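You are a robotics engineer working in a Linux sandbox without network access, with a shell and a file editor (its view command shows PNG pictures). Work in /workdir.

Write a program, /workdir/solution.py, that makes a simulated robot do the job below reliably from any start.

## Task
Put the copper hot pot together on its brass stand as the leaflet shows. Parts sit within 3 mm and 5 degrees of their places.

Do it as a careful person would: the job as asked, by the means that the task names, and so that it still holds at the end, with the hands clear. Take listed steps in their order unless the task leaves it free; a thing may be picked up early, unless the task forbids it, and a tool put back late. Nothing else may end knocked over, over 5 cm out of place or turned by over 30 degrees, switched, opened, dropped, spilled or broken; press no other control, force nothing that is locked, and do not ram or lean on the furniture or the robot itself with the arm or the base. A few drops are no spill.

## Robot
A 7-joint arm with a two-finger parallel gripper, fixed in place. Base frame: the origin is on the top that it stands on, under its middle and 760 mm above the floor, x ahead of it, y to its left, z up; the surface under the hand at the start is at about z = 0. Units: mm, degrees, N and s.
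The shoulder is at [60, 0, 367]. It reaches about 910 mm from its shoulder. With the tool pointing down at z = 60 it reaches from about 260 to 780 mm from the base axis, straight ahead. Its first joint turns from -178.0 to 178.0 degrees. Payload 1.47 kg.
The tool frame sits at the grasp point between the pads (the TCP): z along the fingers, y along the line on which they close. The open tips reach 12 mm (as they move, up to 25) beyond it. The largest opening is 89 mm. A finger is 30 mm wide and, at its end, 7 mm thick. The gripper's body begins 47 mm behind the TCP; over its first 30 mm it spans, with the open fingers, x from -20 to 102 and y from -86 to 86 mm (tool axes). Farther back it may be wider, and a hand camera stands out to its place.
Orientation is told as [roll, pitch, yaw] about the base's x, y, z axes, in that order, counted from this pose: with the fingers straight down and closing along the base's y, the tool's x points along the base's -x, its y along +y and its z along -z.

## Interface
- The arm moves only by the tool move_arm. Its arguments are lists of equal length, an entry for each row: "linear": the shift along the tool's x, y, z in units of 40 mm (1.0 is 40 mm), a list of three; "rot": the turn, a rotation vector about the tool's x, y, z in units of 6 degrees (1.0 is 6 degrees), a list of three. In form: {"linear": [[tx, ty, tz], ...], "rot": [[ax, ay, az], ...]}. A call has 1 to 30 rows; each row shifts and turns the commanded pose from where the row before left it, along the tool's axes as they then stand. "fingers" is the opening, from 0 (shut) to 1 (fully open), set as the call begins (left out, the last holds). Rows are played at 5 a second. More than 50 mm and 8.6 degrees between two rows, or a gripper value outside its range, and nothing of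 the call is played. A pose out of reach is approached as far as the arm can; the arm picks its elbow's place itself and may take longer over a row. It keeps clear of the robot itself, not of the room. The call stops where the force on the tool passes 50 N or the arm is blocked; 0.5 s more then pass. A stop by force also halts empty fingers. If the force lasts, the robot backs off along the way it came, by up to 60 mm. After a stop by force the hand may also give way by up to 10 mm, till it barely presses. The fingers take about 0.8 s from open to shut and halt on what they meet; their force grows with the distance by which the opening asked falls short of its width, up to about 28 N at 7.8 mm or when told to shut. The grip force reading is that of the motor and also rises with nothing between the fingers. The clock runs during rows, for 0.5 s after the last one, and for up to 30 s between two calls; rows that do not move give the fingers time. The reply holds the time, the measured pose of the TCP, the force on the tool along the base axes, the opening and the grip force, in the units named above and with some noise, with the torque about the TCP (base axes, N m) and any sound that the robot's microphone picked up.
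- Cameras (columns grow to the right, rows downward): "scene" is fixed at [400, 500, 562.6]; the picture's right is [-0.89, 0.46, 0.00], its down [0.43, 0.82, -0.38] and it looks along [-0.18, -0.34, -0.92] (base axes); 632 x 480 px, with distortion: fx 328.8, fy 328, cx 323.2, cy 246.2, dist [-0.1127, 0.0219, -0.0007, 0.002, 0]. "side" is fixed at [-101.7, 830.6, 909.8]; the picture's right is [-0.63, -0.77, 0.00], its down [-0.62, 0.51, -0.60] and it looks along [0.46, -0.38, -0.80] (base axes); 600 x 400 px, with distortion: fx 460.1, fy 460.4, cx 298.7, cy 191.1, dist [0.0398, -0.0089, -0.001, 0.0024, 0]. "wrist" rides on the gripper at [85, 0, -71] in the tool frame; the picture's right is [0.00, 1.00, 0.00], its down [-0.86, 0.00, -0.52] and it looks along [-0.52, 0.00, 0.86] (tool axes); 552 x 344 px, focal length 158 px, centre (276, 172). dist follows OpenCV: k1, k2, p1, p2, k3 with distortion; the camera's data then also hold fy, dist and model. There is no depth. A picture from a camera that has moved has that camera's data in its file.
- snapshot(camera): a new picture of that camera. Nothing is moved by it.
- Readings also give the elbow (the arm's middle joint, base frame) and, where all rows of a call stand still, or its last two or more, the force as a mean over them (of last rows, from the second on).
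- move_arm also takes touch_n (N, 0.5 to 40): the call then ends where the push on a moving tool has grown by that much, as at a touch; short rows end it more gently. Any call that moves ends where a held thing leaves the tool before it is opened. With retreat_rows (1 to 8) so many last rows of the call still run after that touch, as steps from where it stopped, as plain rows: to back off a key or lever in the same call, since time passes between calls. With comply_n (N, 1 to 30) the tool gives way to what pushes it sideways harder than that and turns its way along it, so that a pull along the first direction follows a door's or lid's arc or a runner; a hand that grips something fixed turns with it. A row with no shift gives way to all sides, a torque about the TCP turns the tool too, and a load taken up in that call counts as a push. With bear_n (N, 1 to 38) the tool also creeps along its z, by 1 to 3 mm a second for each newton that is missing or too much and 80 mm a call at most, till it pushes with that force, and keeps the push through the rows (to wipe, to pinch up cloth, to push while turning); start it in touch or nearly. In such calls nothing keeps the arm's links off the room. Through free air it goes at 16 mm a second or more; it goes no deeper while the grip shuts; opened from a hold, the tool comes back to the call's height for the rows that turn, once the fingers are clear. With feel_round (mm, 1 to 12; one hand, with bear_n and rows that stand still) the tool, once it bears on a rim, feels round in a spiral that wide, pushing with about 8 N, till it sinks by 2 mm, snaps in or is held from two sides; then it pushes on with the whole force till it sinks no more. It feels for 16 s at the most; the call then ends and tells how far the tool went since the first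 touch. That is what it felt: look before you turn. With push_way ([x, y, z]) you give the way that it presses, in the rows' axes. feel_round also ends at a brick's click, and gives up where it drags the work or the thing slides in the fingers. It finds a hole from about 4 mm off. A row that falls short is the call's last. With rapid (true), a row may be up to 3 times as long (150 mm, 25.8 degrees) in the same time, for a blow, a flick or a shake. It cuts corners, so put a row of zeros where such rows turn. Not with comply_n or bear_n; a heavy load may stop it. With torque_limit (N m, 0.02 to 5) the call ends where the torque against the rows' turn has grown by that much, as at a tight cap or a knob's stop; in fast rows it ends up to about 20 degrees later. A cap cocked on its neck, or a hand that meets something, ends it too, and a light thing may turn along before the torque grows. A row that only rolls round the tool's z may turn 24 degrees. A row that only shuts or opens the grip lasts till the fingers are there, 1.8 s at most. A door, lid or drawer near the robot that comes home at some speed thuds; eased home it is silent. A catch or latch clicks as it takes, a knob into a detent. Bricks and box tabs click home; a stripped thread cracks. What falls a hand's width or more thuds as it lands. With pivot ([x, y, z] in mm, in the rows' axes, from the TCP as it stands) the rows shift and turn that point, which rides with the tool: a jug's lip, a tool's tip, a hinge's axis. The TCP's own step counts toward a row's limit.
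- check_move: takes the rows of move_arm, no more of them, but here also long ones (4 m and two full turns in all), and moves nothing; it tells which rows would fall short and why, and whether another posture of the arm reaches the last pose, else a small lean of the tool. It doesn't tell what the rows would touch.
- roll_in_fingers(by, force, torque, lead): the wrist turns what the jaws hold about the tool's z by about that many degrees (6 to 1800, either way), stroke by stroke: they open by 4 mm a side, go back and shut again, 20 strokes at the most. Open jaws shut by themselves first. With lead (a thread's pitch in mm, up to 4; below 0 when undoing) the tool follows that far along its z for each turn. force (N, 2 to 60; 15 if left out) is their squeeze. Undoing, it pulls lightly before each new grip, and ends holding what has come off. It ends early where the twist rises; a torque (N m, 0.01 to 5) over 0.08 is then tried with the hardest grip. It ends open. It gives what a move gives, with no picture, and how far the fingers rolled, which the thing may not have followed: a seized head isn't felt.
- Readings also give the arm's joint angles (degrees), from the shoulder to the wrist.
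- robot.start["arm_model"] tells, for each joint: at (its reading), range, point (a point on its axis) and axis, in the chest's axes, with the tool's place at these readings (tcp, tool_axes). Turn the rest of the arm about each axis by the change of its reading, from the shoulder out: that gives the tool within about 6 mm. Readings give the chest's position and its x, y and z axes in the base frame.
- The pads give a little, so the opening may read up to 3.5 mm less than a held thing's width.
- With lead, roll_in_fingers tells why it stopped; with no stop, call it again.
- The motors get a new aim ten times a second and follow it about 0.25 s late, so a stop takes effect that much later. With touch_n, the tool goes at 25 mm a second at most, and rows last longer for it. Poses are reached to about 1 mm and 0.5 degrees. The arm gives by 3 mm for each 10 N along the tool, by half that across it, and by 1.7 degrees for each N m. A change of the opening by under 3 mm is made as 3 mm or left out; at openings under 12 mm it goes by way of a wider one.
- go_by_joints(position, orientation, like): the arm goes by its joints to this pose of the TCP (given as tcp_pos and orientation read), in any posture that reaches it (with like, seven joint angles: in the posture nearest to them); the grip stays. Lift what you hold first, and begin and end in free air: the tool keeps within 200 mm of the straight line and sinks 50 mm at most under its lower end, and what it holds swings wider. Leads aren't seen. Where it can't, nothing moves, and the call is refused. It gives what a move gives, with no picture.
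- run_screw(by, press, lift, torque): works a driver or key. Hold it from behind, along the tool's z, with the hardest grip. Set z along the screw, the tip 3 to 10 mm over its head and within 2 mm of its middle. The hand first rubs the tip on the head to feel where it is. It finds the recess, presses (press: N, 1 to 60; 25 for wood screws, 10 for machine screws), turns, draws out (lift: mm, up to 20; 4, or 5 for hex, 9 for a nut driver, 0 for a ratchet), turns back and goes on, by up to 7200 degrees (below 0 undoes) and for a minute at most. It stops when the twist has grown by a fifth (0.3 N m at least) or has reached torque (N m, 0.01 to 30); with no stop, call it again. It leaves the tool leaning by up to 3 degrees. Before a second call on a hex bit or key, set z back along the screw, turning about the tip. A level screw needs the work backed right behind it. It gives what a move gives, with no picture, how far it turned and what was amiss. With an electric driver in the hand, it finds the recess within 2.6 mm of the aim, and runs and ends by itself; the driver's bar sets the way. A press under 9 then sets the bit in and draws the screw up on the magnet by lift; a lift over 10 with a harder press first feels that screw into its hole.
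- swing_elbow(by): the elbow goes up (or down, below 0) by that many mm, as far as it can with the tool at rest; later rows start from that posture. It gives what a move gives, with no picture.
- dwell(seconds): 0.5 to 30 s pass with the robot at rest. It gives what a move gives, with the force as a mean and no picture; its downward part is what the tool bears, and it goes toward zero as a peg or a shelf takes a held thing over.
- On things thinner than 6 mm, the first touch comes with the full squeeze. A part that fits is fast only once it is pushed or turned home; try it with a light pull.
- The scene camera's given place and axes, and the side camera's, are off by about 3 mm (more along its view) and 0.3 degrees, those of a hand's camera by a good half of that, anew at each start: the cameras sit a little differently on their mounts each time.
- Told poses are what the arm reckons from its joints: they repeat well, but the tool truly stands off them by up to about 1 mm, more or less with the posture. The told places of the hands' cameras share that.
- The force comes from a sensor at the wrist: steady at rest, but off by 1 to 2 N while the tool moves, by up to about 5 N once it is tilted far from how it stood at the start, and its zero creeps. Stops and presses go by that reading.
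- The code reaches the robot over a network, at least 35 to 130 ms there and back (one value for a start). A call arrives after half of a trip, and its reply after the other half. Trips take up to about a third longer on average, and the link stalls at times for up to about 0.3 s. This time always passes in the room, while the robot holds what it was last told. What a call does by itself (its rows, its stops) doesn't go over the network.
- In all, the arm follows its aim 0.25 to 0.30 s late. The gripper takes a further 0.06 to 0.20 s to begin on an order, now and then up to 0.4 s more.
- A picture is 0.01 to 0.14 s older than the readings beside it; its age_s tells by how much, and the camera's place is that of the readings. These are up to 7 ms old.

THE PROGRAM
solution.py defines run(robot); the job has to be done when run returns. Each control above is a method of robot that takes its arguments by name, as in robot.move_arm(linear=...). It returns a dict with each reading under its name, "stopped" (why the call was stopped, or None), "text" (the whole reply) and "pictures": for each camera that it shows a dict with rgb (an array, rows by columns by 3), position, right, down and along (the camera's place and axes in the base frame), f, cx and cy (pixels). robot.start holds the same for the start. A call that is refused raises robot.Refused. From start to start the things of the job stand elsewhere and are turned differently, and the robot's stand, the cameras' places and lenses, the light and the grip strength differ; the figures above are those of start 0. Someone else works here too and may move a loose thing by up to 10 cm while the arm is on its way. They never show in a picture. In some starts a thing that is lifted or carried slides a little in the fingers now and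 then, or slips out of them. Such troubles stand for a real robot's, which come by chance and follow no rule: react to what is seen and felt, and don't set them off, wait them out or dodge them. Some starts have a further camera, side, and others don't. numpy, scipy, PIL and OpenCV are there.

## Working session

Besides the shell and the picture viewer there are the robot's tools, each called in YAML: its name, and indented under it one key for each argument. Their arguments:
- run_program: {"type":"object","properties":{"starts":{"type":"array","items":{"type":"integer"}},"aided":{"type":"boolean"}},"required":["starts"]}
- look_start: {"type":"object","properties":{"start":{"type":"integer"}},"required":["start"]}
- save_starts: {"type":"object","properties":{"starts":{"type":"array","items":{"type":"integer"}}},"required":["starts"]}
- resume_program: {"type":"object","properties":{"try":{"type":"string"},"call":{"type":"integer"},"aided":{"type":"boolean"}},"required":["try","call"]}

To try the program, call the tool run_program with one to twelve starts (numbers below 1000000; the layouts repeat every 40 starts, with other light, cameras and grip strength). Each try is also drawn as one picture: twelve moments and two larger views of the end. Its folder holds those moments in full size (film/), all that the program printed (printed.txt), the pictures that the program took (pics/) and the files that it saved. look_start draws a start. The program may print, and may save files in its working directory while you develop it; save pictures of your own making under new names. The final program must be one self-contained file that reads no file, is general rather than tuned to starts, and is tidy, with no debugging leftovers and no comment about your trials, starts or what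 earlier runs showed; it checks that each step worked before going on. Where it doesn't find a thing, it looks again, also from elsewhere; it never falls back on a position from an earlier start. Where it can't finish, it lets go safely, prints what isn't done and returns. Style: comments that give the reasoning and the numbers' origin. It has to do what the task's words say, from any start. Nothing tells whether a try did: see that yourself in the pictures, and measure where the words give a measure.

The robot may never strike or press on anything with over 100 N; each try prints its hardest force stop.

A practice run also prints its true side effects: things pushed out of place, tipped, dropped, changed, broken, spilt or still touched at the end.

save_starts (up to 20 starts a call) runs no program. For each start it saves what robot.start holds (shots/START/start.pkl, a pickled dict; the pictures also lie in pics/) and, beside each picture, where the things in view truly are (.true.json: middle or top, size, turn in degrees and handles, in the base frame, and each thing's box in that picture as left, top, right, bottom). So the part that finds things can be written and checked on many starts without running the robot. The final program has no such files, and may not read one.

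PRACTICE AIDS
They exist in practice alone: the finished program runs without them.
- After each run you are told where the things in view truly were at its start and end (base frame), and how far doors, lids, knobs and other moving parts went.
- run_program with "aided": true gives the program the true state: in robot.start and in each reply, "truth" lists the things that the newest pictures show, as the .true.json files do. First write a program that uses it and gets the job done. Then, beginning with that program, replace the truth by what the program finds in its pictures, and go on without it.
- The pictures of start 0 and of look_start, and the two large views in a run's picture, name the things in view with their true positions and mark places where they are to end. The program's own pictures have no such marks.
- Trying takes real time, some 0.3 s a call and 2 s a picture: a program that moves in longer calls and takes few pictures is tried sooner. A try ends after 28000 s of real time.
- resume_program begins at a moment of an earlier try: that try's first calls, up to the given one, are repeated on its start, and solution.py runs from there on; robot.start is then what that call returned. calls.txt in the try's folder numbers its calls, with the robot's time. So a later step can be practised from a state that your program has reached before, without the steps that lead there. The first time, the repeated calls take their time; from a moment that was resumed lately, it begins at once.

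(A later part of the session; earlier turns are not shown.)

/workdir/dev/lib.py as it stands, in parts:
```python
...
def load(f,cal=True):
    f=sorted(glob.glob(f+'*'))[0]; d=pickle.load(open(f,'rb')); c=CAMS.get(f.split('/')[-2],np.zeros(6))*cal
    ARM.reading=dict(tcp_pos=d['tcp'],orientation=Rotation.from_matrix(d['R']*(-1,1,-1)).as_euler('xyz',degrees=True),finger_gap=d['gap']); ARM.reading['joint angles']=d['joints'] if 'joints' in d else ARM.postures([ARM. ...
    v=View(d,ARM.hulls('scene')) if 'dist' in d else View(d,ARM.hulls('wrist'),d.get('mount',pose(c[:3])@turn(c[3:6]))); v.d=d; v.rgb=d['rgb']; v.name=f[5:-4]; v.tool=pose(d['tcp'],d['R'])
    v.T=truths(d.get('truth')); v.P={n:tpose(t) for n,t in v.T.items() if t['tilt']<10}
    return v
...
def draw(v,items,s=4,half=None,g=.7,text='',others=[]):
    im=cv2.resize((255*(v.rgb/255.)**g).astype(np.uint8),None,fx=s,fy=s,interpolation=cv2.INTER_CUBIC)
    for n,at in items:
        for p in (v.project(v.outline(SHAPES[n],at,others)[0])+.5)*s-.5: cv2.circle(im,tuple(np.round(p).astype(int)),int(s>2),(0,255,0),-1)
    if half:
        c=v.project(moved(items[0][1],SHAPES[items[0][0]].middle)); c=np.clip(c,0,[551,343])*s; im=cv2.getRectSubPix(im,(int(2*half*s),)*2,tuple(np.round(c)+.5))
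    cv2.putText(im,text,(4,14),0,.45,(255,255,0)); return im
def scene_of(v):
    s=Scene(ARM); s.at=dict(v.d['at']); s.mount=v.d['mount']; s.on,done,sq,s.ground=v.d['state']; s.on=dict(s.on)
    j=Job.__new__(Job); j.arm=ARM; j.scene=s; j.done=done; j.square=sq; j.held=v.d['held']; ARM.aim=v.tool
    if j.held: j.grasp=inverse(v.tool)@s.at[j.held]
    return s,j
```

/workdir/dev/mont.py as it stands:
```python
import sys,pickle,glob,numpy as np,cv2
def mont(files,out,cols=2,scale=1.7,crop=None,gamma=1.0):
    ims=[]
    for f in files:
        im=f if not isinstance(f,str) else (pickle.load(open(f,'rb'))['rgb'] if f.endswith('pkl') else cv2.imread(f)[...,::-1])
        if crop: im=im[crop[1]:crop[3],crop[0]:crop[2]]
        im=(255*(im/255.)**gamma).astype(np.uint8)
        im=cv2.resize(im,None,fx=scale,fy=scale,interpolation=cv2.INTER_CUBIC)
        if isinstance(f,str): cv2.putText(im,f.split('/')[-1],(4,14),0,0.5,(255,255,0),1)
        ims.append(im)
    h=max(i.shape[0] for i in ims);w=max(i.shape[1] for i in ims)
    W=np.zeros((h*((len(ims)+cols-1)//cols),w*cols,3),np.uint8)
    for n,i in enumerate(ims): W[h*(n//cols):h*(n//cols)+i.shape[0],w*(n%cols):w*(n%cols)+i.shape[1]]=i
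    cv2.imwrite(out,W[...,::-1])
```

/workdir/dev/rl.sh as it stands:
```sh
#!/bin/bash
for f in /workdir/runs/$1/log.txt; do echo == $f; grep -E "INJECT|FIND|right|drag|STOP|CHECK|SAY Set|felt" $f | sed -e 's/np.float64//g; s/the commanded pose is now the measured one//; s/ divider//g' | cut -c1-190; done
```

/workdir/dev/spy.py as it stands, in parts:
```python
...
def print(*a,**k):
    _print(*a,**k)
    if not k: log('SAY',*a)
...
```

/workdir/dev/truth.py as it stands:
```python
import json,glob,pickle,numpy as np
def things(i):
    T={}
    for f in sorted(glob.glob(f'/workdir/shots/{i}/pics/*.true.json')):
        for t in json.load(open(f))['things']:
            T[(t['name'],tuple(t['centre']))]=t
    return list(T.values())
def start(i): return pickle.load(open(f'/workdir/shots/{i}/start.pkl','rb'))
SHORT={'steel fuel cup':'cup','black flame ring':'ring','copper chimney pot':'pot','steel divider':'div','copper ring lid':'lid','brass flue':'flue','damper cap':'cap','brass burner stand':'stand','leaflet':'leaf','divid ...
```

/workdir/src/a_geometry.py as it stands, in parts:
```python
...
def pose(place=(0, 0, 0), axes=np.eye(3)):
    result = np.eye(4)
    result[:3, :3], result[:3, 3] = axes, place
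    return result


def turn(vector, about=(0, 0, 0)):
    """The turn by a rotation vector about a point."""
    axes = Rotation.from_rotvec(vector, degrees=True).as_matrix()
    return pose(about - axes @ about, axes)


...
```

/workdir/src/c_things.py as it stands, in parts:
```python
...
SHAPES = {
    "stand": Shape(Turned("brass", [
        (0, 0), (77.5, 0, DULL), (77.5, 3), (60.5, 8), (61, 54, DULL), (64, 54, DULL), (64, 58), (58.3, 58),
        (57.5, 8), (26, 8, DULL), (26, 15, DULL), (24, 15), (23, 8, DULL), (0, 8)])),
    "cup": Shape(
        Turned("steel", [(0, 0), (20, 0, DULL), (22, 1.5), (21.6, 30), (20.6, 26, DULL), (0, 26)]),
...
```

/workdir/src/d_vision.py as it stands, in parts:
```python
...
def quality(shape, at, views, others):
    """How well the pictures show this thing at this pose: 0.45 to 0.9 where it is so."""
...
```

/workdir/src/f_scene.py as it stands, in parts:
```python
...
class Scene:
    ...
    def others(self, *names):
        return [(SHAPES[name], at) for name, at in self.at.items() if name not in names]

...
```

```bash
cd /workdir && cat dev/spy.py dev/ed.py; ls runs/028_start42; dev/rl.sh '028_start4[245]'
```

```text
# ---- development wrapper: logs and saves, changes nothing
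import pickle,sys,time,traceback
np.set_printoptions(precision=1,suppress=True,linewidth=200)
_L=open('log.txt','w'); _S=dict(n=0,T=None)
def log(*a): print(f"[{_S['n']-1:03d} t{_S['arm'].reading['time']:.0f} c{_S.get('c',0)}]",*a,file=_L,flush=True)
def _wrap(cls,name,after):
    f=getattr(cls,name) if isinstance(cls,type) else cls[name]
    def g(*a,**k):
        pre=dict(_S['scene'].at) if 'scene' in _S else None
        r=f(*a,**k); after(r,pre,*a,**k); return r
    setattr(cls,name,g) if isinstance(cls,type) else cls.__setitem__(name,g)
def _d(a,b): return f"{(b-a)[:3,3]} {turn_between(a,b)}"
def _p(a): return 'None' if a is None else f"{a[:3,3]} yaw {heading(a[:,0]):.1f} tilt {tilt(a):.1f}"
_wrap(Scene,'__init__',lambda r,pre,s,arm:_S.update(scene=s,arm=arm))
_wrap(Job,'__init__',lambda r,pre,s,robot:_S.update(job=s))
_wrap(globals(),'quality',lambda r,pre,*a:_S.setdefault('q',[]).append(round(float(r),2)))
_wrap(globals(),'fit',lambda r,pre,*a,**k:_S.setdefault('f',[]).append((a[1],r)))
_wrap(Scene,'refit',lambda r,pre,s,n,*a,**k:log('refit',n,r,_S['q'][1-len(a):],_d(pre[n],s.at[n]) if r else _d(*_S['f'][-1])))
_wrap(Scene,'best_fit',lambda r,pre,s,n,*a,**k:log('search',n,round(r[0],2),_p(r[1])))
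_wrap(Scene,'calibrate',lambda r,pre,s,*a:log('mount',s.mount[:3,3],turn_between(pose(),s.mount)*10,'stand',_p(s.at['stand'])))
_wrap(globals(),'best_move',lambda r,pre,arm,s,n,*a:log('move',n,round(r.cost,1),r.width,r.hold is not None and (f"lean {np.degrees(np.arcsin(r.hold[2,0])):.0f}",arm.postures([s.at[n]@r.hold,r.goal@r.hold])[0][:,6].round().tolist(),_p(r.goal))))
_wrap(Job,'lower',lambda r,pre,s,*a,**k:log('lower',s.held,round(r,1),s.arm.reading['force'],s.arm.reading['stopped'] is not None,'gap',s.arm.gap,'off',(inverse(s.arm.tool)@(s.scene.at[s.held]-a[0]))[:2,3]))
_wrap(Job,'take',lambda r,pre,s,n,m:log('take',n,r,'q',_S['q'][-1],'gap',s.arm.gap,s.arm.reading['force']))
_wrap(Job,'feel_grasp',lambda r,pre,s,*a:log('felt',s.grasp[:3,3],tilt(s.grasp)))
def _base(r,pre,s,v):
    b=STEPS[s.held].base; at=s.scene.at[b]; o=s.scene.others(b); p=fit(SHAPES[b],at,[v],o,(2,2,0,0,0,0)); log('  base',b,round(v.outline(SHAPES[b],at,o)[2],2),round(quality(SHAPES[b],p,[v],o),2),(inverse(s.arm.tool)@(p-at))[:3,3])
_NM={'cup':'fuel cup','ring':'flame ring','pot':'chimney pot','lid':'ring lid','flue':'flue','cap':'damper','first divider':'steel divider','second divider':'steel divider'}
def _true(s,n):
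    ts=[t for t in _S['T'] or [] if _NM[n] in t['name']]
    if not ts: return ''
    t=min(ts,key=lambda t:norm(t['centre']-s.scene.middle(n))); return f"true-bel {(t['centre']-s.scene.middle(n))@s.arm.tool[:3,:3]} tilt {t['tilt']} yaw {t['yaw']:.0f}"
_wrap(Scene,'refresh',lambda r,pre,s,*a:_S['job'].held and log('HOVER',_S['job'].held,_true(_S['job'],_S['job'].held)))
_wrap(Job,'take',lambda r,pre,s,n,m:r and log('  grasp',s.grasp[:3,3],_true(s,n)))
_wrap(Job,'check',lambda r,pre,s,n:log('CHECK',n,r,_d(s.seat_like(n,s.scene.at[n]),s.scene.at[n]),_true(s,n),round(heading(s.scene.at[n][:,0]),1)))
class _R:
    def __init__(s,r): s.r=r; s.start=r.start; s.Refused=r.Refused
    def __getattr__(s,n):
        def g(**k):
            r=getattr(s.r,n)(**k); _S['c']=_S.get('c',0)+1
            if r.get('stopped') and 'as was asked' not in r['stopped']: log('STOP',r['stopped'],r['tcp_pos'],r['force'])
            if n=='snapshot':
                a=_S['arm']; d=dict(r['pictures'][k['camera']]); j=_S['job']; _S['T']=r.get('truth')
                d.update(tcp=a.tool[:3,3],R=a.tool[:3,:3],truth=r.get('truth'),gap=a.gap,joints=a.reading['joint angles'],mount=_S['scene'].mount,at=dict(_S['scene'].at),held=j.held,call=_S['c'],state=(dict(j.scene.on),list(j.done),j.square,getattr(j.scene,'ground',None)))
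                who=[f.name for f in traceback.extract_stack() if f.name not in('g','h','look','views_from','<listcomp>')][-1]
                pickle.dump(d,open(f"v_{_S['n']:03d}_{who}.pkl",'wb')); _S['n']+=1
            return r
        return g
_run=run; _print=print
def print(*a,**k):
    _print(*a,**k)
    if not k: log('SAY',*a)
def run(robot):
    t=time.process_time(); _run(_R(robot)); log('cpu',time.process_time()-t)
_wrap(globals(),'righting_move',lambda r,pre,arm,s,n,*a:log('right',n,round(r.cost,1),r.hold is not None and (180-tilt(s.at[n]@r.hold).round(),180-tilt(r.goal@r.hold).round(),arm.postures([s.at[n]@r.hold,r.goal@r.hold])[0][:,4:].round().tolist(),_p(r.goal))))
_find=Job.find
def _find2(s,n):
    t=time.process_time()
    try: _find(s,n)
    finally: log('FIND',n,_p(s.scene.at[n]),_true(s,n),'cpu',round(time.process_time()-t))
Job.find=_find2
_wrap(globals(),'dragging_move',lambda r,pre,arm,s,n:log('drag',n,round(r.cost,1),r.hold is not None and (180-tilt(s.at[n]@r.hold).round(),(r.goal-s.at[n])[:3,3])))
import glob
def sub(f,a,b):
    f=glob.glob(f'/workdir/src/{f}_*.py')[0] if len(f)==1 else f
    s=open(f).read(); assert a in s,(f,a); open(f,'w').write(s.replace(a,b))
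def block(f,a,b,new):
    f=glob.glob(f'/workdir/src/{f}_*.py')[0] if len(f)==1 else f
    s=open(f).read(); i=s.index(a); j=s.index(b,i+1) if b else len(s); open(f,'w').write(s[:i]+new+s[j:])
calls.txt
film
film.png
log.txt
pics
printed.txt
solution.py
v_000_sweep.pkl
v_001_sweep.pkl
v_002_sweep.pkl
v_003_sweep.pkl
v_004_sweep.pkl
v_005_calibrate.pkl
v_006_calibrate.pkl
v_007_calibrate.pkl
v_008_calibrate.pkl
v_009_take.pkl
v_010_take.pkl
v_011_take.pkl
v_012_take.pkl
v_013_insert.pkl
v_014_review.pkl
v_015_review.pkl
v_016_take.pkl
v_017_take.pkl
v_018_take.pkl
v_019_take.pkl
v_020_insert.pkl
v_021_review.pkl
v_022_review.pkl
v_023_take.pkl
v_024_take.pkl
v_025_take.pkl
v_026_take.pkl
v_027_insert.pkl
v_028_review.pkl
v_029_review.pkl
v_030_take.pkl
v_031_take.pkl
v_032_take.pkl
v_033_take.pkl
v_034_insert.pkl
v_035_review.pkl
v_036_review.pkl
v_037_take.pkl
v_038_take.pkl
v_039_take.pkl
v_040_take.pkl
v_041_insert.pkl
v_042_review.pkl
v_043_review.pkl
v_044_take.pkl
v_045_take.pkl
v_046_take.pkl
v_047_look_round.pkl
v_048_look_round.pkl
v_049_look_round.pkl
v_050_look_round.pkl
v_051_review.pkl
v_052_review.pkl
v_053_take.pkl
v_054_take.pkl
v_055_take.pkl
v_056_take.pkl
v_057_insert.pkl
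v_058_review.pkl
v_059_review.pkl
v_060_take.pkl
v_061_take.pkl
v_062_take.pkl
v_063_take.pkl
v_064_insert.pkl
v_065_review.pkl
v_066_review.pkl
v_067_take.pkl
v_068_take.pkl
v_069_take.pkl
v_070_take.pkl
v_071_insert.pkl
v_072_review.pkl
v_073_review.pkl
== /workdir/runs/028_start42/log.txt
[015 t100 c46] CHECK cup True [ 0.4 -0.1  0.2] [0. 0. 0.] true-bel [ 0.3 -0.4 -0.1] tilt 0 yaw 103 9.7
[022 t146 c69] CHECK ring True [ 0.2 -0.2  0.5] [ 0.  0. -0.] true-bel [-0.4 -0.9  0.9] tilt 0 yaw 46 9.7
[029 t195 c90] CHECK pot True [ 0.6 -0.5 -0.3] [ 0.   0.  -0.8] true-bel [-0.5 -0.8 -0.1] tilt 0 yaw 84 83.9
[036 t257 c115] CHECK first True [-0.3 -0.2  0. ] [0.  0.  0.2] true-bel [-0.6 -0.8 -0.6] tilt 0 yaw -96 -96.0
[043 t326 c141] CHECK second True [-0.   0.1  0. ] [ 0.   0.  -0.2] true-bel [ 1.   0.1 -0.6] tilt 0 yaw 84 84.0
[046 t349 c150] SAY Setback with the lid: the lid isn't between the fingers.
[050 t377 c162] FIND lid [198.7 -90.8   0.2] yaw 83.6 tilt 0.4 true-bel [ 0.4 -0.3 -0.3] tilt 0 yaw -96 cpu 62
[059 t560 c262] CHECK lid True [-1.1  0.8 -0.8] [0.  0.  3.4] true-bel [-0.1 -0.7 -0.8] tilt 0 yaw -97 84.1
[066 t613 c284] CHECK flue True [-0.3 -0.9 -0.2] [ 0.  0. -0.] true-bel [ 0.  -1.2  0.4] tilt 0 yaw 143 -54.3
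[073 t663 c306] CHECK cap True [ 0.1 -0.8 -0.4] [ 0.  0. -0.] true-bel [ 0.1 -1.3 -0. ] tilt 0 yaw 59 -50.3
== /workdir/runs/028_start44/log.txt
[022 t128 c72] STOP stopped in row 6: the held thing left the tool;  [262.4, 518.4, 121.9] [0.0, 0.2, 0.0]
[022 t130 c72] SAY Setback with the cup: the held thing left the tool.
[036 t251 c119] FIND cup [346.3 504.7  39. ] yaw -0.2 tilt 180.0 true-bel [-137.4  -66.1    3.2] tilt 92 yaw -122 cpu 83
[038 t273 c124] right cup inf False
[038 t273 c124] drag cup 0.7 ((0.0), array([  0., -30.,   0.]))
[038 t322 c130] SAY Setback with the cup: the arm fell short.
[061 t522 c200] FIND cup [213.3 545.6  21.2] yaw -116.0 tilt 90.0 true-bel [ 0.2  1.1 -0.8] tilt 92 yaw -122 cpu 107
[063 t543 c205] right cup 57.8 ((0.0), (0.0), [[0.0, 32.0, 12.0], [0.0, 27.0, 41.0]], '[208.2 502.9  22. ] yaw -146.0 tilt 90.0')
[070 t612 c232] FIND cup [215.7 491.1  22. ] yaw -146.3 tilt 90.0 true-bel [ 1.1  0.8 -0.1] tilt 92 yaw -152 cpu 59
[070 t612 c232] right cup 45.6 ((37.0), (52.0), [[-23.0, 77.0, -27.0], [50.0, 71.0, -147.0]], '[110.1 529.9   0. ] yaw -90.0 tilt 0.0')
[073 t668 c245] STOP stopped in row 5: the held thing left the tool;  [181.1, 518.7, 67.8] [0.2, 0.0, -0.3]
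[073 t669 c245] SAY Setback with the cup: the held thing left the tool.
[077 t698 c260] FIND cup [185.1 459.3  22.4] yaw -128.7 tilt 93.9 true-bel [0.1 0.3 0.4] tilt 92 yaw -129 cpu 54
[079 t739 c265] right cup 67.1 ((7.0), (7.0), [[-22.0, 16.0, -44.0], [-7.0, 32.0, 31.0]], '[176.2 458.5  23.5] yaw 141.3 tilt 93.9')
[086 t812 c293] FIND cup [174.5 457.6  22.6] yaw 141.2 tilt 93.9 true-bel [0.5 0.3 0.6] tilt 92 yaw 143 cpu 6
[086 t812 c293] right cup 61.5 ((34.0), (60.0), [[6.0, 78.0, 18.0], [29.0, 93.0, -160.0]], '[335.1 334.9   0. ] yaw -75.0 tilt 0.0')
[093 t890 c326] FIND cup [334.3 335.8   0.1] yaw -75.0 tilt 0.0 true-bel [ 0.7 -0.1 -0.4] tilt 0 yaw -101 cpu 6
[100 t939 c348] CHECK cup True [0.  0.6 0.2] [0. 0. 0.] true-bel [ 0.7  0.  -0. ] tilt 0 yaw -91 -64.8
[108 t1084 c432] CHECK ring True [-0.2 -0.   0.3] [0. 0. 0.] true-bel [1.1 0.1 0.5] tilt 0 yaw 83 10.2
[115 t1132 c453] CHECK pot True [0.4 0.1 0.1] [ 0.   0.  -1.1] true-bel [ 1.2 -0.4  0.1] tilt 0 yaw 174 -5.9
[122 t1197 c480] CHECK first True [0.  0.2 0. ] [0.  0.  0.3] true-bel [ 0.3 -0.4 -0.6] tilt 0 yaw -5 -5.2
[129 t1266 c505] CHECK second True [-0.3  0.   0. ] [0.  0.  0.2] true-bel [ 0.   0.2 -0.4] tilt 0 yaw 174 174.3
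[136 t1317 c526] CHECK lid True [ 0.6  0.9 -0.5] [ 0.   0.  -0.7] true-bel [ 0.8  0.2 -0.6] tilt 0 yaw 173 -6.8
[143 t1372 c549] CHECK flue True [-0.2  0.  -0.3] [ 0.  0. -0.] true-bel [0.8 0.3 0.1] tilt 0 yaw 175 -36.1
[150 t1419 c571] CHECK cap True [-1.1 -0.9 -0.6] [0. 0. 0.] true-bel [ 0.9  0.6 -0.2] tilt 0 yaw -179 70.2
== /workdir/runs/028_start45/log.txt
[015 t89 c46] CHECK cup True [ 0.7 -0.1  0.4] [0. 0. 0.] true-bel [-1.  -0.   0.3] tilt 0 yaw -36 -5.0
[022 t133 c67] CHECK ring True [ 0.5 -0.3  0.1] [0. 0. 0.] true-bel [-0.8 -0.8  0.6] tilt 0 yaw -57 -5.0
[029 t182 c88] CHECK pot True [ 0.9 -0.2 -0.1] [ 0.   0.  -0.1] true-bel [-0.8 -0.   0.1] tilt 0 yaw -50 -50.1
[033 t206 c101] STOP stopped in row 8: the held thing left the tool;  [502.7, 163.8, 141.7] [-0.3, -0.4, -0.6]
[033 t208 c101] SAY Setback with the first: the held thing left the tool.
[037 t229 c112] FIND first [487.5 156.    2.5] yaw 138.5 tilt 90.0 true-bel [ 0.4 -0.1  0.5] tilt 90 yaw 139 cpu 43
[039 t267 c116] right first inf False
[039 t267 c116] drag first -36.6 ((30.0), array([-72.,   0.,   0.]))
[043 t326 c134] FIND first [418.4 157.3   2.3] yaw 138.6 tilt 90.0 true-bel [-0.2 -1.   0.3] tilt 90 yaw 139 cpu 1
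[043 t326 c134] right first 64.5 ((37.0), (52.0), [[142.0, 34.0, 5.0], [34.0, 91.0, -148.0]], '[ 575. -115.    0.] yaw 15.0 tilt 0.0')
[046 t379 c155] SAY Setback with the first: the arm fell short.
[050 t418 c173] FIND first [489.5 -97.6   2.4] yaw 7.7 tilt 90.0 true-bel [-0.6  0.5  0.4] tilt 90 yaw 8 cpu 45
[052 t459 c177] right first 158.1 ((53.0), (53.0), [[43.0, 70.0, -158.0], [26.0, 96.0, -156.0]], '[ 537.9 -208.9    1.5] yaw 22.7 tilt 90.0')
[059 t541 c208] FIND first [ 536.9 -208.8    2.6] yaw 22.6 tilt 90.0 true-bel [-0.8 -0.3  0.6] tilt 90 yaw 23 cpu 1
[059 t541 c208] right first 55.8 ((0.0), (0.0), [[-0.0, 23.0, -45.0], [-0.0, 22.0, 47.0]], '[ 511.1 -182.9    1.5] yaw -67.4 tilt 90.0')
[066 t614 c237] FIND first [ 492.5 -191.6    1.9] yaw -66.9 tilt 90.0 true-bel [-0.7  0.1 -0.1] tilt 90 yaw -66 cpu 37
[066 t614 c237] right first 24.9 ((37.0), (52.0), [[-22.0, 72.0, -22.0], [15.0, -61.0, 3.0]], '[ 590. -205.    0.] yaw -120.0 tilt 0.0')
[069 t678 c255] STOP stopped in row 5: the held thing left the tool;  [560.1, -188.9, 62.4] [0.0, -0.4, -0.8]
[069 t679 c255] SAY Setback with the first: the held thing left the tool.
[073 t707 c272] FIND first [ 566.8 -231.6    2.1] yaw -78.8 tilt 90.0 true-bel [-0.4 -0.5  0.1] tilt 90 yaw -79 cpu 35
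[075 t749 c278] right first 28.7 ((30.0), (60.0), [[-14.0, 82.0, -23.0], [-2.0, -63.0, -0.0]], '[ 665. -175.    0.] yaw -105.0 tilt 0.0')
[077 t774 c288] SAY Setback with the first: the arm fell short.
[081 t809 c304] FIND first [ 567.1 -231.6    2.4] yaw -79.3 tilt 90.0 true-bel [-0.8 -0.   0.4] tilt 90 yaw -79 cpu 1
[083 t822 c309] right first 26.9 ((30.0), (60.0), [[-14.0, 82.0, -23.0], [-2.0, -63.0, -0.0]], '[ 665. -175.    0.] yaw -105.0 tilt 0.0')
[090 t910 c348] FIND first [ 666.7 -176.     0.2] yaw -105.2 tilt 0.0 true-bel [-0.8 -0.8 -0.3] tilt 0 yaw -105 cpu 1
[097 t966 c372] CHECK first True [ 0.3 -0.8  0. ] [0.  0.  0.4] true-bel [-0.4  0.6 -0.5] tilt 0 yaw -51 -50.5
[104 t1040 c402] CHECK second True [-0.2 -0.5  0. ] [0.  0.  0.2] true-bel [-0.1 -0.2 -0.2] tilt 0 yaw 129 129.0
[111 t1094 c423] CHECK lid True [-0.2 -0.3 -1. ] [ 0.   0.  -0.7] true-bel [-0.8 -0.5 -0.9] tilt 0 yaw 129 -52.2
[118 t1149 c447] CHECK flue True [ 0.3 -0.4 -0.4] [0. 0. 0.] true-bel [-1.  -0.1  0.6] tilt 0 yaw -158 -51.4
[122 t1177 c462] STOP stopped in row 6: the held thing left the tool;  [462.1, 306.3, 61.1] [-0.1, -0.7, -0.7]
[122 t1179 c462] SAY Setback with the cap: the held thing left the tool.
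[126 t1206 c475] FIND cap [445.5 350.7  -0. ] yaw 0.0 tilt 0.0 true-bel [-0.7 -1.2 -0.2] tilt 0 yaw 143 cpu 4
[132 t1245 c492] STOP stopped in row 11: the held thing left the tool;  [490.2, 184.5, 104.0] [-0.2, -0.3, -0.7]
[132 t1248 c492] SAY Setback with the cap: the held thing left the tool.
[136 t1271 c503] FIND cap [481.5 213.9  18.5] yaw 0.3 tilt 0.0 true-bel [1.2 0.1 0.3] tilt 0 yaw 139 cpu 13
[145 t1338 c528] CHECK cap True [ 0.5 -0.3 -1. ] [0. 0. 0.] true-bel [-1.2 -0.5  0.1] tilt 0 yaw 118 -20.0
```

```bash
cd /workdir && sed -n '/FIND lid/,/CHECK lid/p' runs/028_start42/log.txt | sed 's/np.float64//g' | cut -c1-170; echo; sed -n '1,/CHECK ring/p' runs/028_start44/log.txt | sed 's/np.float64//g' | grep -E "SAY|mount|search stand|lower|refit (stand|ring)|HOVER|grasp" | cut -c1-170
```

```text
[050 t377 c162] FIND lid [198.7 -90.8   0.2] yaw 83.6 tilt 0.4 true-bel [ 0.4 -0.3 -0.3] tilt 0 yaw -96 cpu 62
[052 t416 c166] refit pot True [0.79] [0.3 0.1 0.1] [ 0.   0.  -0.5]
[052 t416 c166] move lid 11.5 53 ('lean -15', [0.0, -19.0], '[ 304.3 -295.5  104.5] yaw 83.7 tilt 0.0')
[054 t433 c172] refit lid True [0.88, 0.88] [-0.2 -0.  -0.3] [ 0.  -0.   0.3]
[056 t445 c178] take lid True q 0.79 gap 51.9 [0.5, -1.0, -0.4]
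[056 t445 c178]   grasp [ 9.5 -0.5 50.9] true-bel [ 0.5  0.3 -0.7] tilt 0 yaw -96
[057 t450 c180] refit lid False [0.08, 0.21, 0.21] [  3.6  -1.5 -11. ] [-2.3 -4.6 -1.7]
[057 t450 c180] HOVER lid true-bel [ 7.2  0.2 -2. ] tilt 26 yaw -98
[057 t452 c181] lower lid 47.5 [0.2, -0.4, -2.2] True gap 51.9 off [-13.2  -0.4]
[057 t454 c183] lower lid 49.4 [0.4, -0.6, -2.2] True gap 51.9 off [-11.6   1.1]
[057 t458 c186] lower lid 38.2 [0.1, -0.8, -2.3] True gap 51.9 off [-10.3  -0.6]
[057 t462 c189] lower lid 37.9 [0.2, -0.4, -2.2] True gap 51.9 off [-9.6  0.1]
[057 t465 c192] lower lid 36.9 [0.5, -0.2, -2.3] True gap 51.9 off [-9.4 -0.5]
[057 t469 c195] lower lid 36.3 [0.3, -0.9, -2.2] True gap 51.9 off [-9.8 -0.6]
[057 t473 c198] lower lid 34.2 [0.4, -0.7, -2.8] True gap 51.9 off [-9.6 -0.1]
[057 t477 c201] lower lid 34.5 [-0.9, -0.3, -0.1] True gap 51.9 off [-9.8 -0.5]
[057 t483 c204] lower lid 13.8 [0.5, -0.9, -2.0] True gap 51.9 off [-4.   0.2]
[057 t486 c207] lower lid 15.5 [-0.9, -2.3, -2.2] True gap 51.9 off [-4.1  0.2]
[057 t490 c210] lower lid 13.7 [1.2, -0.9, -1.4] True gap 51.9 off [-2.9  0.2]
[057 t494 c213] lower lid 14.2 [0.2, -1.1, -2.3] True gap 51.9 off [-3.7 -0.2]
[057 t497 c216] lower lid 14.5 [-0.2, -0.2, -2.5] True gap 51.9 off [-4.2 -0.4]
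[057 t501 c219] lower lid 13.0 [-2.2, 0.4, -1.4] True gap 51.9 off [-3.8 -0.4]
[057 t504 c222] lower lid 14.0 [-2.9, 0.2, -2.1] True gap 51.9 off [-3.8  0.8]
[057 t508 c225] lower lid 17.4 [-1.4, -2.3, -1.9] True gap 51.9 off [-3.6  0.6]
[057 t511 c228] lower lid 16.2 [1.7, -3.6, -2.1] True gap 51.9 off [-4.4 -0.5]
[057 t515 c231] lower lid 14.8 [3.1, -1.7, -1.3] True gap 51.9 off [-3.3  1.1]
[057 t519 c234] lower lid 13.1 [0.5, -0.9, -2.0] True gap 51.9 off [-3.4  0.6]
[057 t522 c237] lower lid 13.9 [0.0, 0.1, -2.3] True gap 51.9 off [-3.2 -0.2]
[057 t526 c240] lower lid 12.8 [-2.5, 0.3, -1.5] True gap 51.9 off [-3.9 -0.1]
[057 t529 c243] lower lid 16.0 [-2.0, -0.1, -1.6] True gap 51.9 off [-4.1  0.1]
[057 t533 c246] lower lid 10.2 [-0.5, -0.6, -1.6] True gap 51.9 off [-0.7  0.3]
[057 t537 c249] lower lid 12.1 [0.9, -1.1, -1.5] True gap 51.9 off [-3.  -0.1]
[057 t540 c252] lower lid 10.6 [2.5, -2.3, -1.5] True gap 51.9 off [-1.1  0.7]
[057 t545 c255] lower lid 1.1 [0.5, -1.4, -2.5] True gap 51.9 off [ 0.1 -0.6]
[059 t560 c262] refit pot True [0.67] [-0.7  1.2  0. ] [ 0.  0. -3.]
[059 t560 c262] refit lid True [0.8, 0.8] [-1.8  1.9 -0.8] [0.  0.  0.4]
[059 t560 c262] CHECK lid True [-1.1  0.8 -0.8] [0.  0.  3.4] true-bel [-0.1 -0.7 -0.8] tilt 0 yaw -97 84.1

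[004 t14 c14] search stand 0.74 [346.  503.5   0. ] yaw -0.3 tilt 0.0
[014 t73 c42] mount [-0.2  0.2  1.5] [ 1.2 -1.  -0.5] stand [345.4 504.3   0.1] yaw -0.3 tilt 0.0
[018 t95 c53]   grasp [-6.1 -0.8 39.3] true-bel [ 0.1  0.5 -0.2] tilt 0 yaw -68
[018 t103 c56] lower cup 0.2 [-0.6, -0.1, 0.6] True gap 43.9 off [0.2 0.4]
[022 t128 c71]   grasp [ 0.  -1.1 35.7] true-bel [-0.4  0.6 -0.7] tilt 0 yaw -53
[022 t130 c72] SAY Setback with the cup: the held thing left the tool.
[038 t273 c124] refit stand True [0.86] [0.  0.  0.1] [ 0.  0. -0.]
[038 t322 c130] SAY Setback with the cup: the arm fell short.
[043 t358 c148] search stand 0.83 [345.1 487.9   0.1] yaw -0.3 tilt 0.0
[043 t358 c148] SAY The stand has moved by 16 mm.
[063 t543 c205] refit stand True [0.86] [ 0.1 -0.1 -0.1] [0. 0. 0.]
[066 t576 c216]   grasp [-0.8 -0.3 17.4] true-bel [ 0.  14.6 -0.6] tilt 90 yaw -116
[066 t581 c219] lower cup -0.6 [0.4, 0.6, -0.3] True gap 30.0 off [ 0.1 -0.1]
[073 t668 c244]   grasp [-15.9  -1.5  27.3] true-bel [-0.5  0.9  0. ] tilt 92 yaw -153
[073 t669 c245] SAY Setback with the cup: the held thing left the tool.
[079 t739 c265] refit stand True [0.86] [0.2 0.1 0. ] [0. 0. 0.]
[082 t778 c278]   grasp [-14.6  -0.   16.1] true-bel [-0.  -0.5  0.3] tilt 92 yaw -128
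[082 t785 c281] lower cup -1.0 [1.0, 0.2, -0.8] True gap 43.6 off [-0.4 -0.1]
[089 t849 c305]   grasp [-16.4  -0.3  25.2] true-bel [ 1.5 -0.4 -0.2] tilt 92 yaw 142
[089 t862 c312] lower cup -0.5 [1.3, 0.0, -0.2] True gap 43.6 off [-0.4  0.4]
[097 t917 c337]   grasp [-0.2 -0.7 36.1] true-bel [ 0.5  1.2 -0.5] tilt 0 yaw -101
[098 t920 c339] HOVER cup true-bel [-0.3  0.7 -0.6] tilt 0 yaw -90
[098 t926 c341] lower cup 0.3 [0.8, -0.6, -0.1] True gap 43.6 off [ 0.1 -0.7]
[100 t939 c348] refit stand True [0.85] [-0.1 -0.1  0.2] [ 0.  0. -0.]
[102 t954 c354] refit ring True [0.7, 0.7] [-1.6  0.4  0.5] [ 0.  0. -0.]
[104 t963 c360]   grasp [-13.9  -0.9  26.9] true-bel [0.1 0.7 0.7] tilt 0 yaw 74
[105 t968 c362] refit ring True [0.66, 0.69, 0.7] [0. 0. 0.] [0. 0. 0.]
[105 t968 c362] HOVER ring true-bel [0.1 0.4 0.8] tilt 0 yaw 84
[105 t974 c364] lower ring 3.9 [0.8, -1.0, -0.3] True gap 50.1 off [2.3 0.2]
[105 t980 c368] lower ring 5.3 [0.9, -0.8, 0.0] True gap 49.7 off [ 2.5 -0.6]
[105 t987 c372] lower ring 5.8 [0.6, -0.6, 0.1] True gap 49.7 off [2.9 0.4]
[105 t994 c376] lower ring 5.7 [1.1, -1.1, 0.1] True gap 49.7 off [3.3 0.8]
[105 t1001 c380] lower ring 4.7 [1.6, -1.0, -0.1] True gap 49.7 off [2.9 0.3]
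[105 t1007 c384] lower ring 4.4 [1.4, -0.6, -0.4] True gap 49.7 off [ 2.4 -0.3]
[105 t1014 c388] lower ring 4.6 [1.3, -0.4, -0.1] True gap 49.1 off [2.2 0.6]
[105 t1021 c392] lower ring 8.6 [1.0, -0.4, 0.0] True gap 48.0 off [ 4.3 -0.6]
[105 t1024 c395] lower ring 8.9 [1.2, 0.0, -0.1] True gap 48.0 off [4.1 0.4]
[105 t1028 c398] lower ring 8.9 [1.7, -0.6, 0.4] True gap 48.0 off [4.3 0.8]
[105 t1031 c401] lower ring 8.8 [3.1, -1.9, 0.5] True gap 48.0 off [4.3 1.3]
[105 t1035 c404] lower ring 7.0 [2.3, -1.9, 0.1] True gap 48.0 off [2.9 0.9]
[105 t1039 c407] lower ring 5.0 [1.6, -1.0, 0.3] True gap 48.0 off [2.9 0.6]
[105 t1046 c411] lower ring 5.0 [1.1, -0.3, 0.1] True gap 48.0 off [ 2.7 -0.3]
[105 t1053 c415] lower ring 4.8 [0.9, -0.5, 0.1] True gap 48.0 off [ 2.2 -0.2]
[105 t1060 c419] lower ring 5.7 [0.5, -0.8, -0.5] True gap 48.0 off [ 2.7 -0.9]
[106 t1064 c422] refit ring True [0.45, 0.68, 0.67] [ 1.4  2.1 -4.3] [0. 0. 0.]
[106 t1064 c422] SAY The ring has slid by 5 mm in the fingers.
[106 t1064 c422] HOVER ring true-bel [-0.1  0.3 -0. ] tilt 1 yaw 83
[106 t1069 c424] lower ring 0.3 [1.4, -0.5, -0.2] True gap 48.0 off [ 0.4 -0.1]
[108 t1084 c432] refit stand True [0.85] [-0.   0.2 -0.3] [0. 0. 0.]
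[108 t1084 c432] refit ring True [0.72, 0.71] [-0.3  0.2  0. ] [0. 0. 0.]
```

```bash
cd /workdir && sed -n '/c72\] STOP/,/c200\] FIND/p' runs/028_start44/log.txt | sed 's/np.float64//g' | cut -c1-150; echo; grep -B1 HOVER runs/02[0-8]*/log.txt | grep "refit" | awk '{print $5,$6}' | sort | uniq -c;  grep -B1 HOVER runs/02[0-8]*/log.txt | grep -A1 "refit.*False" | cut -c1-170
```

```text
[022 t128 c72] STOP stopped in row 6: the held thing left the tool; the commanded pose is now the measured one [262.4, 518.4, 121.9] [0.0, 0.2, 0.0]
[022 t130 c72] SAY Setback with the cup: the held thing left the tool.
[026 t156 c85] search cup 0.07 [ -3.8 419.3   0. ] yaw -0.0 tilt 0.0
[026 t156 c85] search cup 0.21 [255.6 374.3  22. ] yaw -27.9 tilt 90.0
[026 t156 c85] search cup 0.38 [246.9 356.4  29. ] yaw 0.1 tilt 180.0
[026 t156 c85] search cup 0 None
[026 t156 c85] search cup 0.38 [214.6 545.8  21.5] yaw -113.6 tilt 90.0
[026 t156 c85] search cup 0.36 [213.9 545.9  20.6] yaw -114.9 tilt 87.7
[032 t218 c108] search cup 0.07 [888.   38.1  -0. ] yaw 0.0 tilt 0.0
[032 t218 c108] search cup 0.17 [897.7  25.9  22. ] yaw -137.9 tilt 90.0
[032 t218 c108] search cup 0.15 [1050.   166.6   29. ] yaw 0.0 tilt 180.0
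[036 t251 c119] search cup 0.48 [346.3 504.7  39. ] yaw -0.2 tilt 180.0
[036 t251 c119] FIND cup [346.3 504.7  39. ] yaw -0.2 tilt 180.0 true-bel [-137.4  -66.1    3.2] tilt 92 yaw -122 cpu 83
[038 t273 c124] refit stand True [0.86] [0.  0.  0.1] [ 0.  0. -0.]
[038 t273 c124] right cup inf False
[038 t273 c124] drag cup 0.7 ((0.0), array([  0., -30.,   0.]))
[038 t322 c130] SAY Setback with the cup: the arm fell short.
[043 t358 c148] search stand 0.83 [345.1 487.9   0.1] yaw -0.3 tilt 0.0
[043 t358 c148] SAY The stand has moved by 16 mm.
[043 t358 c148] search cup 0.05 [240.8 357.6   0. ] yaw 0.0 tilt 0.0
[043 t358 c148] search cup 0.16 [246.6 375.6  22. ] yaw -13.7 tilt 90.0
[043 t358 c148] search cup 0.24 [239.2 356.9  29. ] yaw 0.0 tilt 180.0
[043 t358 c148] search cup 0.14 [342.5 501.8  38.9] yaw -0.2 tilt 180.0
[043 t358 c148] search cup 0 None
[043 t358 c148] search cup 0.23 [239.8 533.8  22.3] yaw -114.7 tilt 90.0
[043 t358 c148] search cup 0 None
[049 t419 c171] search cup 0.05 [886.1  38.4   0. ] yaw 0.0 tilt 0.0
[049 t419 c171] search cup 0.31 [ 935.  -145.9   22. ] yaw 27.3 tilt 90.0
[049 t419 c171] search cup 0.13 [1020.7  140.6   29. ] yaw 0.0 tilt 180.0
[053 t450 c180] search cup 0.17 [600.1 487.8  42.2] yaw 176.4 tilt 90.0
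[057 t487 c190] search cup 0.11 [480.7 599.6  28.1] yaw 0.0 tilt 180.0
[061 t522 c200] search cup 0.45 [213.3 545.6  21.2] yaw -116.0 tilt 90.0
[061 t522 c200] FIND cup [213.3 545.6  21.2] yaw -116.0 tilt 90.0 true-bel [ 0.2  1.1 -0.8] tilt 92 yaw -122 cpu 107

      4 cap False
     22 cap True
     28 cup True
     26 flue True
      1 lid False
     26 lid True
     37 pot True
     43 ring True
runs/020_start15/log.txt-[062 t482 c202] refit cap False [0.37, 0.36, 0.2] [ -4.7 -13.1 -35.8] [-28.2  10.3  -0.1]
runs/020_start15/log.txt:[062 t482 c202] HOVER cap true-bel [ 1.  -0.5  0.3] tilt 0 yaw 138
--
runs/020_start19/log.txt-[067 t504 c210] refit cap False [0.41, 0.37, 0.12] [ -8.9 -11.8 -52.2] [ 0.2 -0.2 -0. ]
runs/020_start19/log.txt:[067 t504 c210] HOVER cap true-bel [-1.1  0.   0.5] tilt 0 yaw 156
--
runs/020_start21/log.txt-[079 t793 c363] refit cap False [0.39, 0.32, 0.38] [ 2.   0.3 -1.5] [ 1.3 -7.8 -0. ]
runs/020_start21/log.txt:[079 t793 c363] HOVER cap true-bel [ 1.3 -1.6  0.2] tilt 0 yaw 104
--
runs/020_start22/log.txt-[071 t551 c223] refit cap False [0.38, 0.35, 0.35] [0.9 1.2 1.7] [-2.5  1.8 -0. ]
runs/020_start22/log.txt:[071 t551 c223] HOVER cap true-bel [ 1.2  0.9 -0.6] tilt 0 yaw 154
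--
runs/028_start42/log.txt-[057 t450 c180] refit lid False [0.08, 0.21, 0.21] [  3.6  -1.5 -11. ] [-2.3 -4.6 -1.7]
runs/028_start42/log.txt:[057 t450 c180] HOVER lid true-bel [ 7.2  0.2 -2. ] tilt 26 yaw -98
```

```bash
cd /workdir && cat dev/lib.py; cat dev/t6.py; cat dev/qs.py; cat dev/drop.py; df -h /workdir | tail -1; du -sh runs
```

```text
import sys,pickle,glob,time,os; sys.path.insert(0,'/workdir/dev'); os.chdir('/workdir')
for f in sorted(glob.glob('/workdir/src/*.py')): exec(compile(open(f).read(),f,'exec'))
from mont import mont
from truth import SHORT
np.set_printoptions(precision=2,suppress=True,linewidth=200)
CAMS=pickle.load(open('/workdir/dev/cams.pkl','rb'))
import types,truth
ARM=Arm(types.SimpleNamespace(start=truth.start(0)))
def tpose(t): return pose(np.array(t['centre'])-Z*t['size'][2]/2)@turn(Z*t['yaw'])
def truths(L):
    T={}
    for t in L or []:
        n={'div':'first divider','leaf':'leaflet'}.get(SHORT[t['name']],SHORT[t['name']])
        T['second divider' if n in T else n]=t
    return T
def load(f,cal=True):
    f=sorted(glob.glob(f+'*'))[0]; d=pickle.load(open(f,'rb')); c=CAMS.get(f.split('/')[-2],np.zeros(6))*cal
    ARM.reading=dict(tcp_pos=d['tcp'],orientation=Rotation.from_matrix(d['R']*(-1,1,-1)).as_euler('xyz',degrees=True),finger_gap=d['gap']); ARM.reading['joint angles']=d['joints'] if 'joints' in d else ARM.postures([ARM.tool])[0][0]
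    v=View(d,ARM.hulls('scene')) if 'dist' in d else View(d,ARM.hulls('wrist'),d.get('mount',pose(c[:3])@turn(c[3:6]))); v.d=d; v.rgb=d['rgb']; v.name=f[5:-4]; v.tool=pose(d['tcp'],d['R'])
    v.T=truths(d.get('truth')); v.P={n:tpose(t) for n,t in v.T.items() if t['tilt']<10}
    return v
def oth(v,n): return [(SHAPES[m],p) for m,p in v.P.items() if m!=n]
def draw(v,items,s=4,half=None,g=.7,text='',others=[]):
    im=cv2.resize((255*(v.rgb/255.)**g).astype(np.uint8),None,fx=s,fy=s,interpolation=cv2.INTER_CUBIC)
    for n,at in items:
        for p in (v.project(v.outline(SHAPES[n],at,others)[0])+.5)*s-.5: cv2.circle(im,tuple(np.round(p).astype(int)),int(s>2),(0,255,0),-1)
    if half:
        c=v.project(moved(items[0][1],SHAPES[items[0][0]].middle)); c=np.clip(c,0,[551,343])*s; im=cv2.getRectSubPix(im,(int(2*half*s),)*2,tuple(np.round(c)+.5))
    cv2.putText(im,text,(4,14),0,.45,(255,255,0)); return im
def scene_of(v):
    s=Scene(ARM); s.at=dict(v.d['at']); s.mount=v.d['mount']; s.on,done,sq,s.ground=v.d['state']; s.on=dict(s.on)
    j=Job.__new__(Job); j.arm=ARM; j.scene=s; j.done=done; j.square=sq; j.held=v.d['held']; ARM.aim=v.tool
    if j.held: j.grasp=inverse(v.tool)@s.at[j.held]
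    return s,j
from lib import *
v=load(sys.argv[1]); s,j=scene_of(v); n=[k for k in STEPS if sys.argv[2] in k][0]
print(free_spots(ARM,s,n,6)[:,:3,3])
for i in range(3):
    t=time.time(); m=righting_move(ARM,s,n); print(m.cost,time.time()-t)
    if m.hold is None: break
    T=np.array([s.at[n]@m.hold,m.goal@m.hold]); print(m.width,np.degrees(np.arcsin(T[:,2,0])),ARM.postures(T)[0].round(),m.goal[:3,3],tilt(m.goal),heading(m.goal[:,0]))
    s.at[n]=m.goal
    if tilt(m.goal)<10: break
import re,sys,glob,collections,numpy as np
D=collections.defaultdict(list)
for L in sorted(glob.glob(f'/workdir/runs/{sys.argv[1]}/log.txt')):
    ls=open(L).read().split('\n')
    for i,l in enumerate(ls):
        m=re.search(r'refit ([a-z ]+) (True|False) \[([-\d., ]+)\]',l)
        if m:
            who=glob.glob(L[:-7]+'v_'+l[1:4]+'*')[0].split('_')[-1][:-4]
            D[who,m[1].split()[-1]].append(max(eval(m[3]+',')))
        m=re.search(r'take ([a-z ]+) True q ([\d.]+)',l)
        if m: D['between',m[1].split()[-1]].append(float(m[2]))
        m=re.search(r'^\[004.*search (\w+) ([\d.]+)',l)
        if m: D['survey',m[1]].append(float(m[2]))
for w in sorted({k[0] for k in D}): print(w,'; '.join(f"{k[1]} {min(v):.2f}/{np.median(v):.2f}" for k,v in D.items() if k[0]==w))

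# ---- development harness: lets parts go in mid-carry, to practise the recovery
_g0=_R.__getattr__
def _g1(s,n):
    g=_g0(s,n)
    def h(**k):
        j=_S.get('job'); rng=_S.setdefault('rng',np.random.default_rng([_SEED,int(s.start['pictures']['wrist']['rgb'].sum())]))
        if _ROWS!=(0,0) and n=='move_arm' and j.held in _DROP and 'fingers' not in k and len(k['linear'])>6:
            _DROP.remove(j.held); N=len(k['linear']); r=int(rng.integers(_ROWS[0],min(_ROWS[1],N-3)+1)) if _ROWS[0]>=0 else N+int(rng.integers(*_ROWS))
            g(linear=k['linear'][:r],rot=k['rot'][:r])
            g(linear=k['linear'][r:r+3],rot=k['rot'][r:r+3],fingers=(_S['arm'].gap+5)/89)
            o=dict(g(linear=[[0,0,0]],rot=[[0,0,0]])); o['stopped']='stopped in row 1: the held thing left the tool; x'; log('INJECT',j.held,r,N,o['tcp_pos']); return o
        return g(**k)
    return h
_R.__getattr__=_g1
_fp=Job.fit_part
def _fp2(s,n):
    if n not in _ONLY: return
    try: _fp(s,n)
    except Stuck as e:
        print('FAILED',e)
        _ONLY[:]=[k for k in _ONLY if STEPS[k].base!=n]
Job.fit_part=_fp2
_ins=Job.insert
def _ins2(s,goal):
    n=s.held
    if _ROWS!=(0,0) or n not in _DROP: return _ins(s,goal)
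    _DROP.remove(n); sh=SHAPES[n]
    G=np.array([p@sh.grounded(hand(a,{'flue':48}.get(n,64))@s.grasp) for p in free_spots(s.arm,s.scene,n,6) for a in ANY])
    G=np.array([raised(g,8) for g in G]); c=awkwardness(s.arm,s.scene,n,G@inverse(s.grasp),round(s.arm.gap)); log('INJECT topple',n,c.min())
    t=G[c.argmin()]@inverse(s.grasp); s.travel(t); s.creep(t); s.release(); raise Setback('toppled')
Job.insert=_ins2
/dev/vda        252G  7.3G   74G   9% /
5.8G	runs
```

```bash
cd /workdir && cat dev/mont.py | head -20; cat > dev/t10.py <<'E'
from lib import *
vs=[load(f'runs/028_start44/v_{i:03d}') for i in (58,59,60,61)]
s,j=scene_of(load('runs/028_start44/v_062'))
at=s.at['cup']; print(vs[0].T.get('cup'))
ims=[]
for v in vs:
    q=quality(SHAPES['cup'],at,[v],s.others('cup'))
    ims.append(draw(v,[('cup',at)],half=45,text=f'{q:.2f}',others=s.others('cup')))
for v in vs: ims.append(draw(v,[('cup',at)],half=45,others=[(SHAPES['pedestal'],pose(v.eye-50*Z))]))
vs=[load(f'runs/028_start44/v_{i:03d}') for i in (33,34,35,36)]
at=pose((346.3,504.7,39))@turn(180*X)
for v in vs:
    q=quality(SHAPES['cup'],at,[v],s.others('cup'))
    ims.append(draw(v,[('cup',at)],half=45,text=f'{q:.2f}',others=s.others('cup')))
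cv2.imwrite('/tmp/a.png',np.vstack([np.hstack(ims[i:i+4]) for i in (0,4,8)])[...,::-1])
E
cd dev && python t10.py
```

```text
import sys,pickle,glob,numpy as np,cv2
def mont(files,out,cols=2,scale=1.7,crop=None,gamma=1.0):
    ims=[]
    for f in files:
        im=f if not isinstance(f,str) else (pickle.load(open(f,'rb'))['rgb'] if f.endswith('pkl') else cv2.imread(f)[...,::-1])
        if crop: im=im[crop[1]:crop[3],crop[0]:crop[2]]
        im=(255*(im/255.)**gamma).astype(np.uint8)
        im=cv2.resize(im,None,fx=scale,fy=scale,interpolation=cv2.INTER_CUBIC)
        if isinstance(f,str): cv2.putText(im,f.split('/')[-1],(4,14),0,0.5,(255,255,0),1)
        ims.append(im)
    h=max(i.shape[0] for i in ims);w=max(i.shape[1] for i in ims)
    W=np.zeros((h*((len(ims)+cols-1)//cols),w*cols,3),np.uint8)
    for n,i in enumerate(ims): W[h*(n//cols):h*(n//cols)+i.shape[0],w*(n%cols):w*(n%cols)+i.shape[1]]=i
    cv2.imwrite(out,W[...,::-1])
{'name': 'steel fuel cup', 'centre': [201.0, 551.0, 22.0], 'size': [44.0, 44.0, 30.0], 'yaw': -122.0, 'tilt': 92, 'foot_top_z': [-6.0, 49.0]}
```

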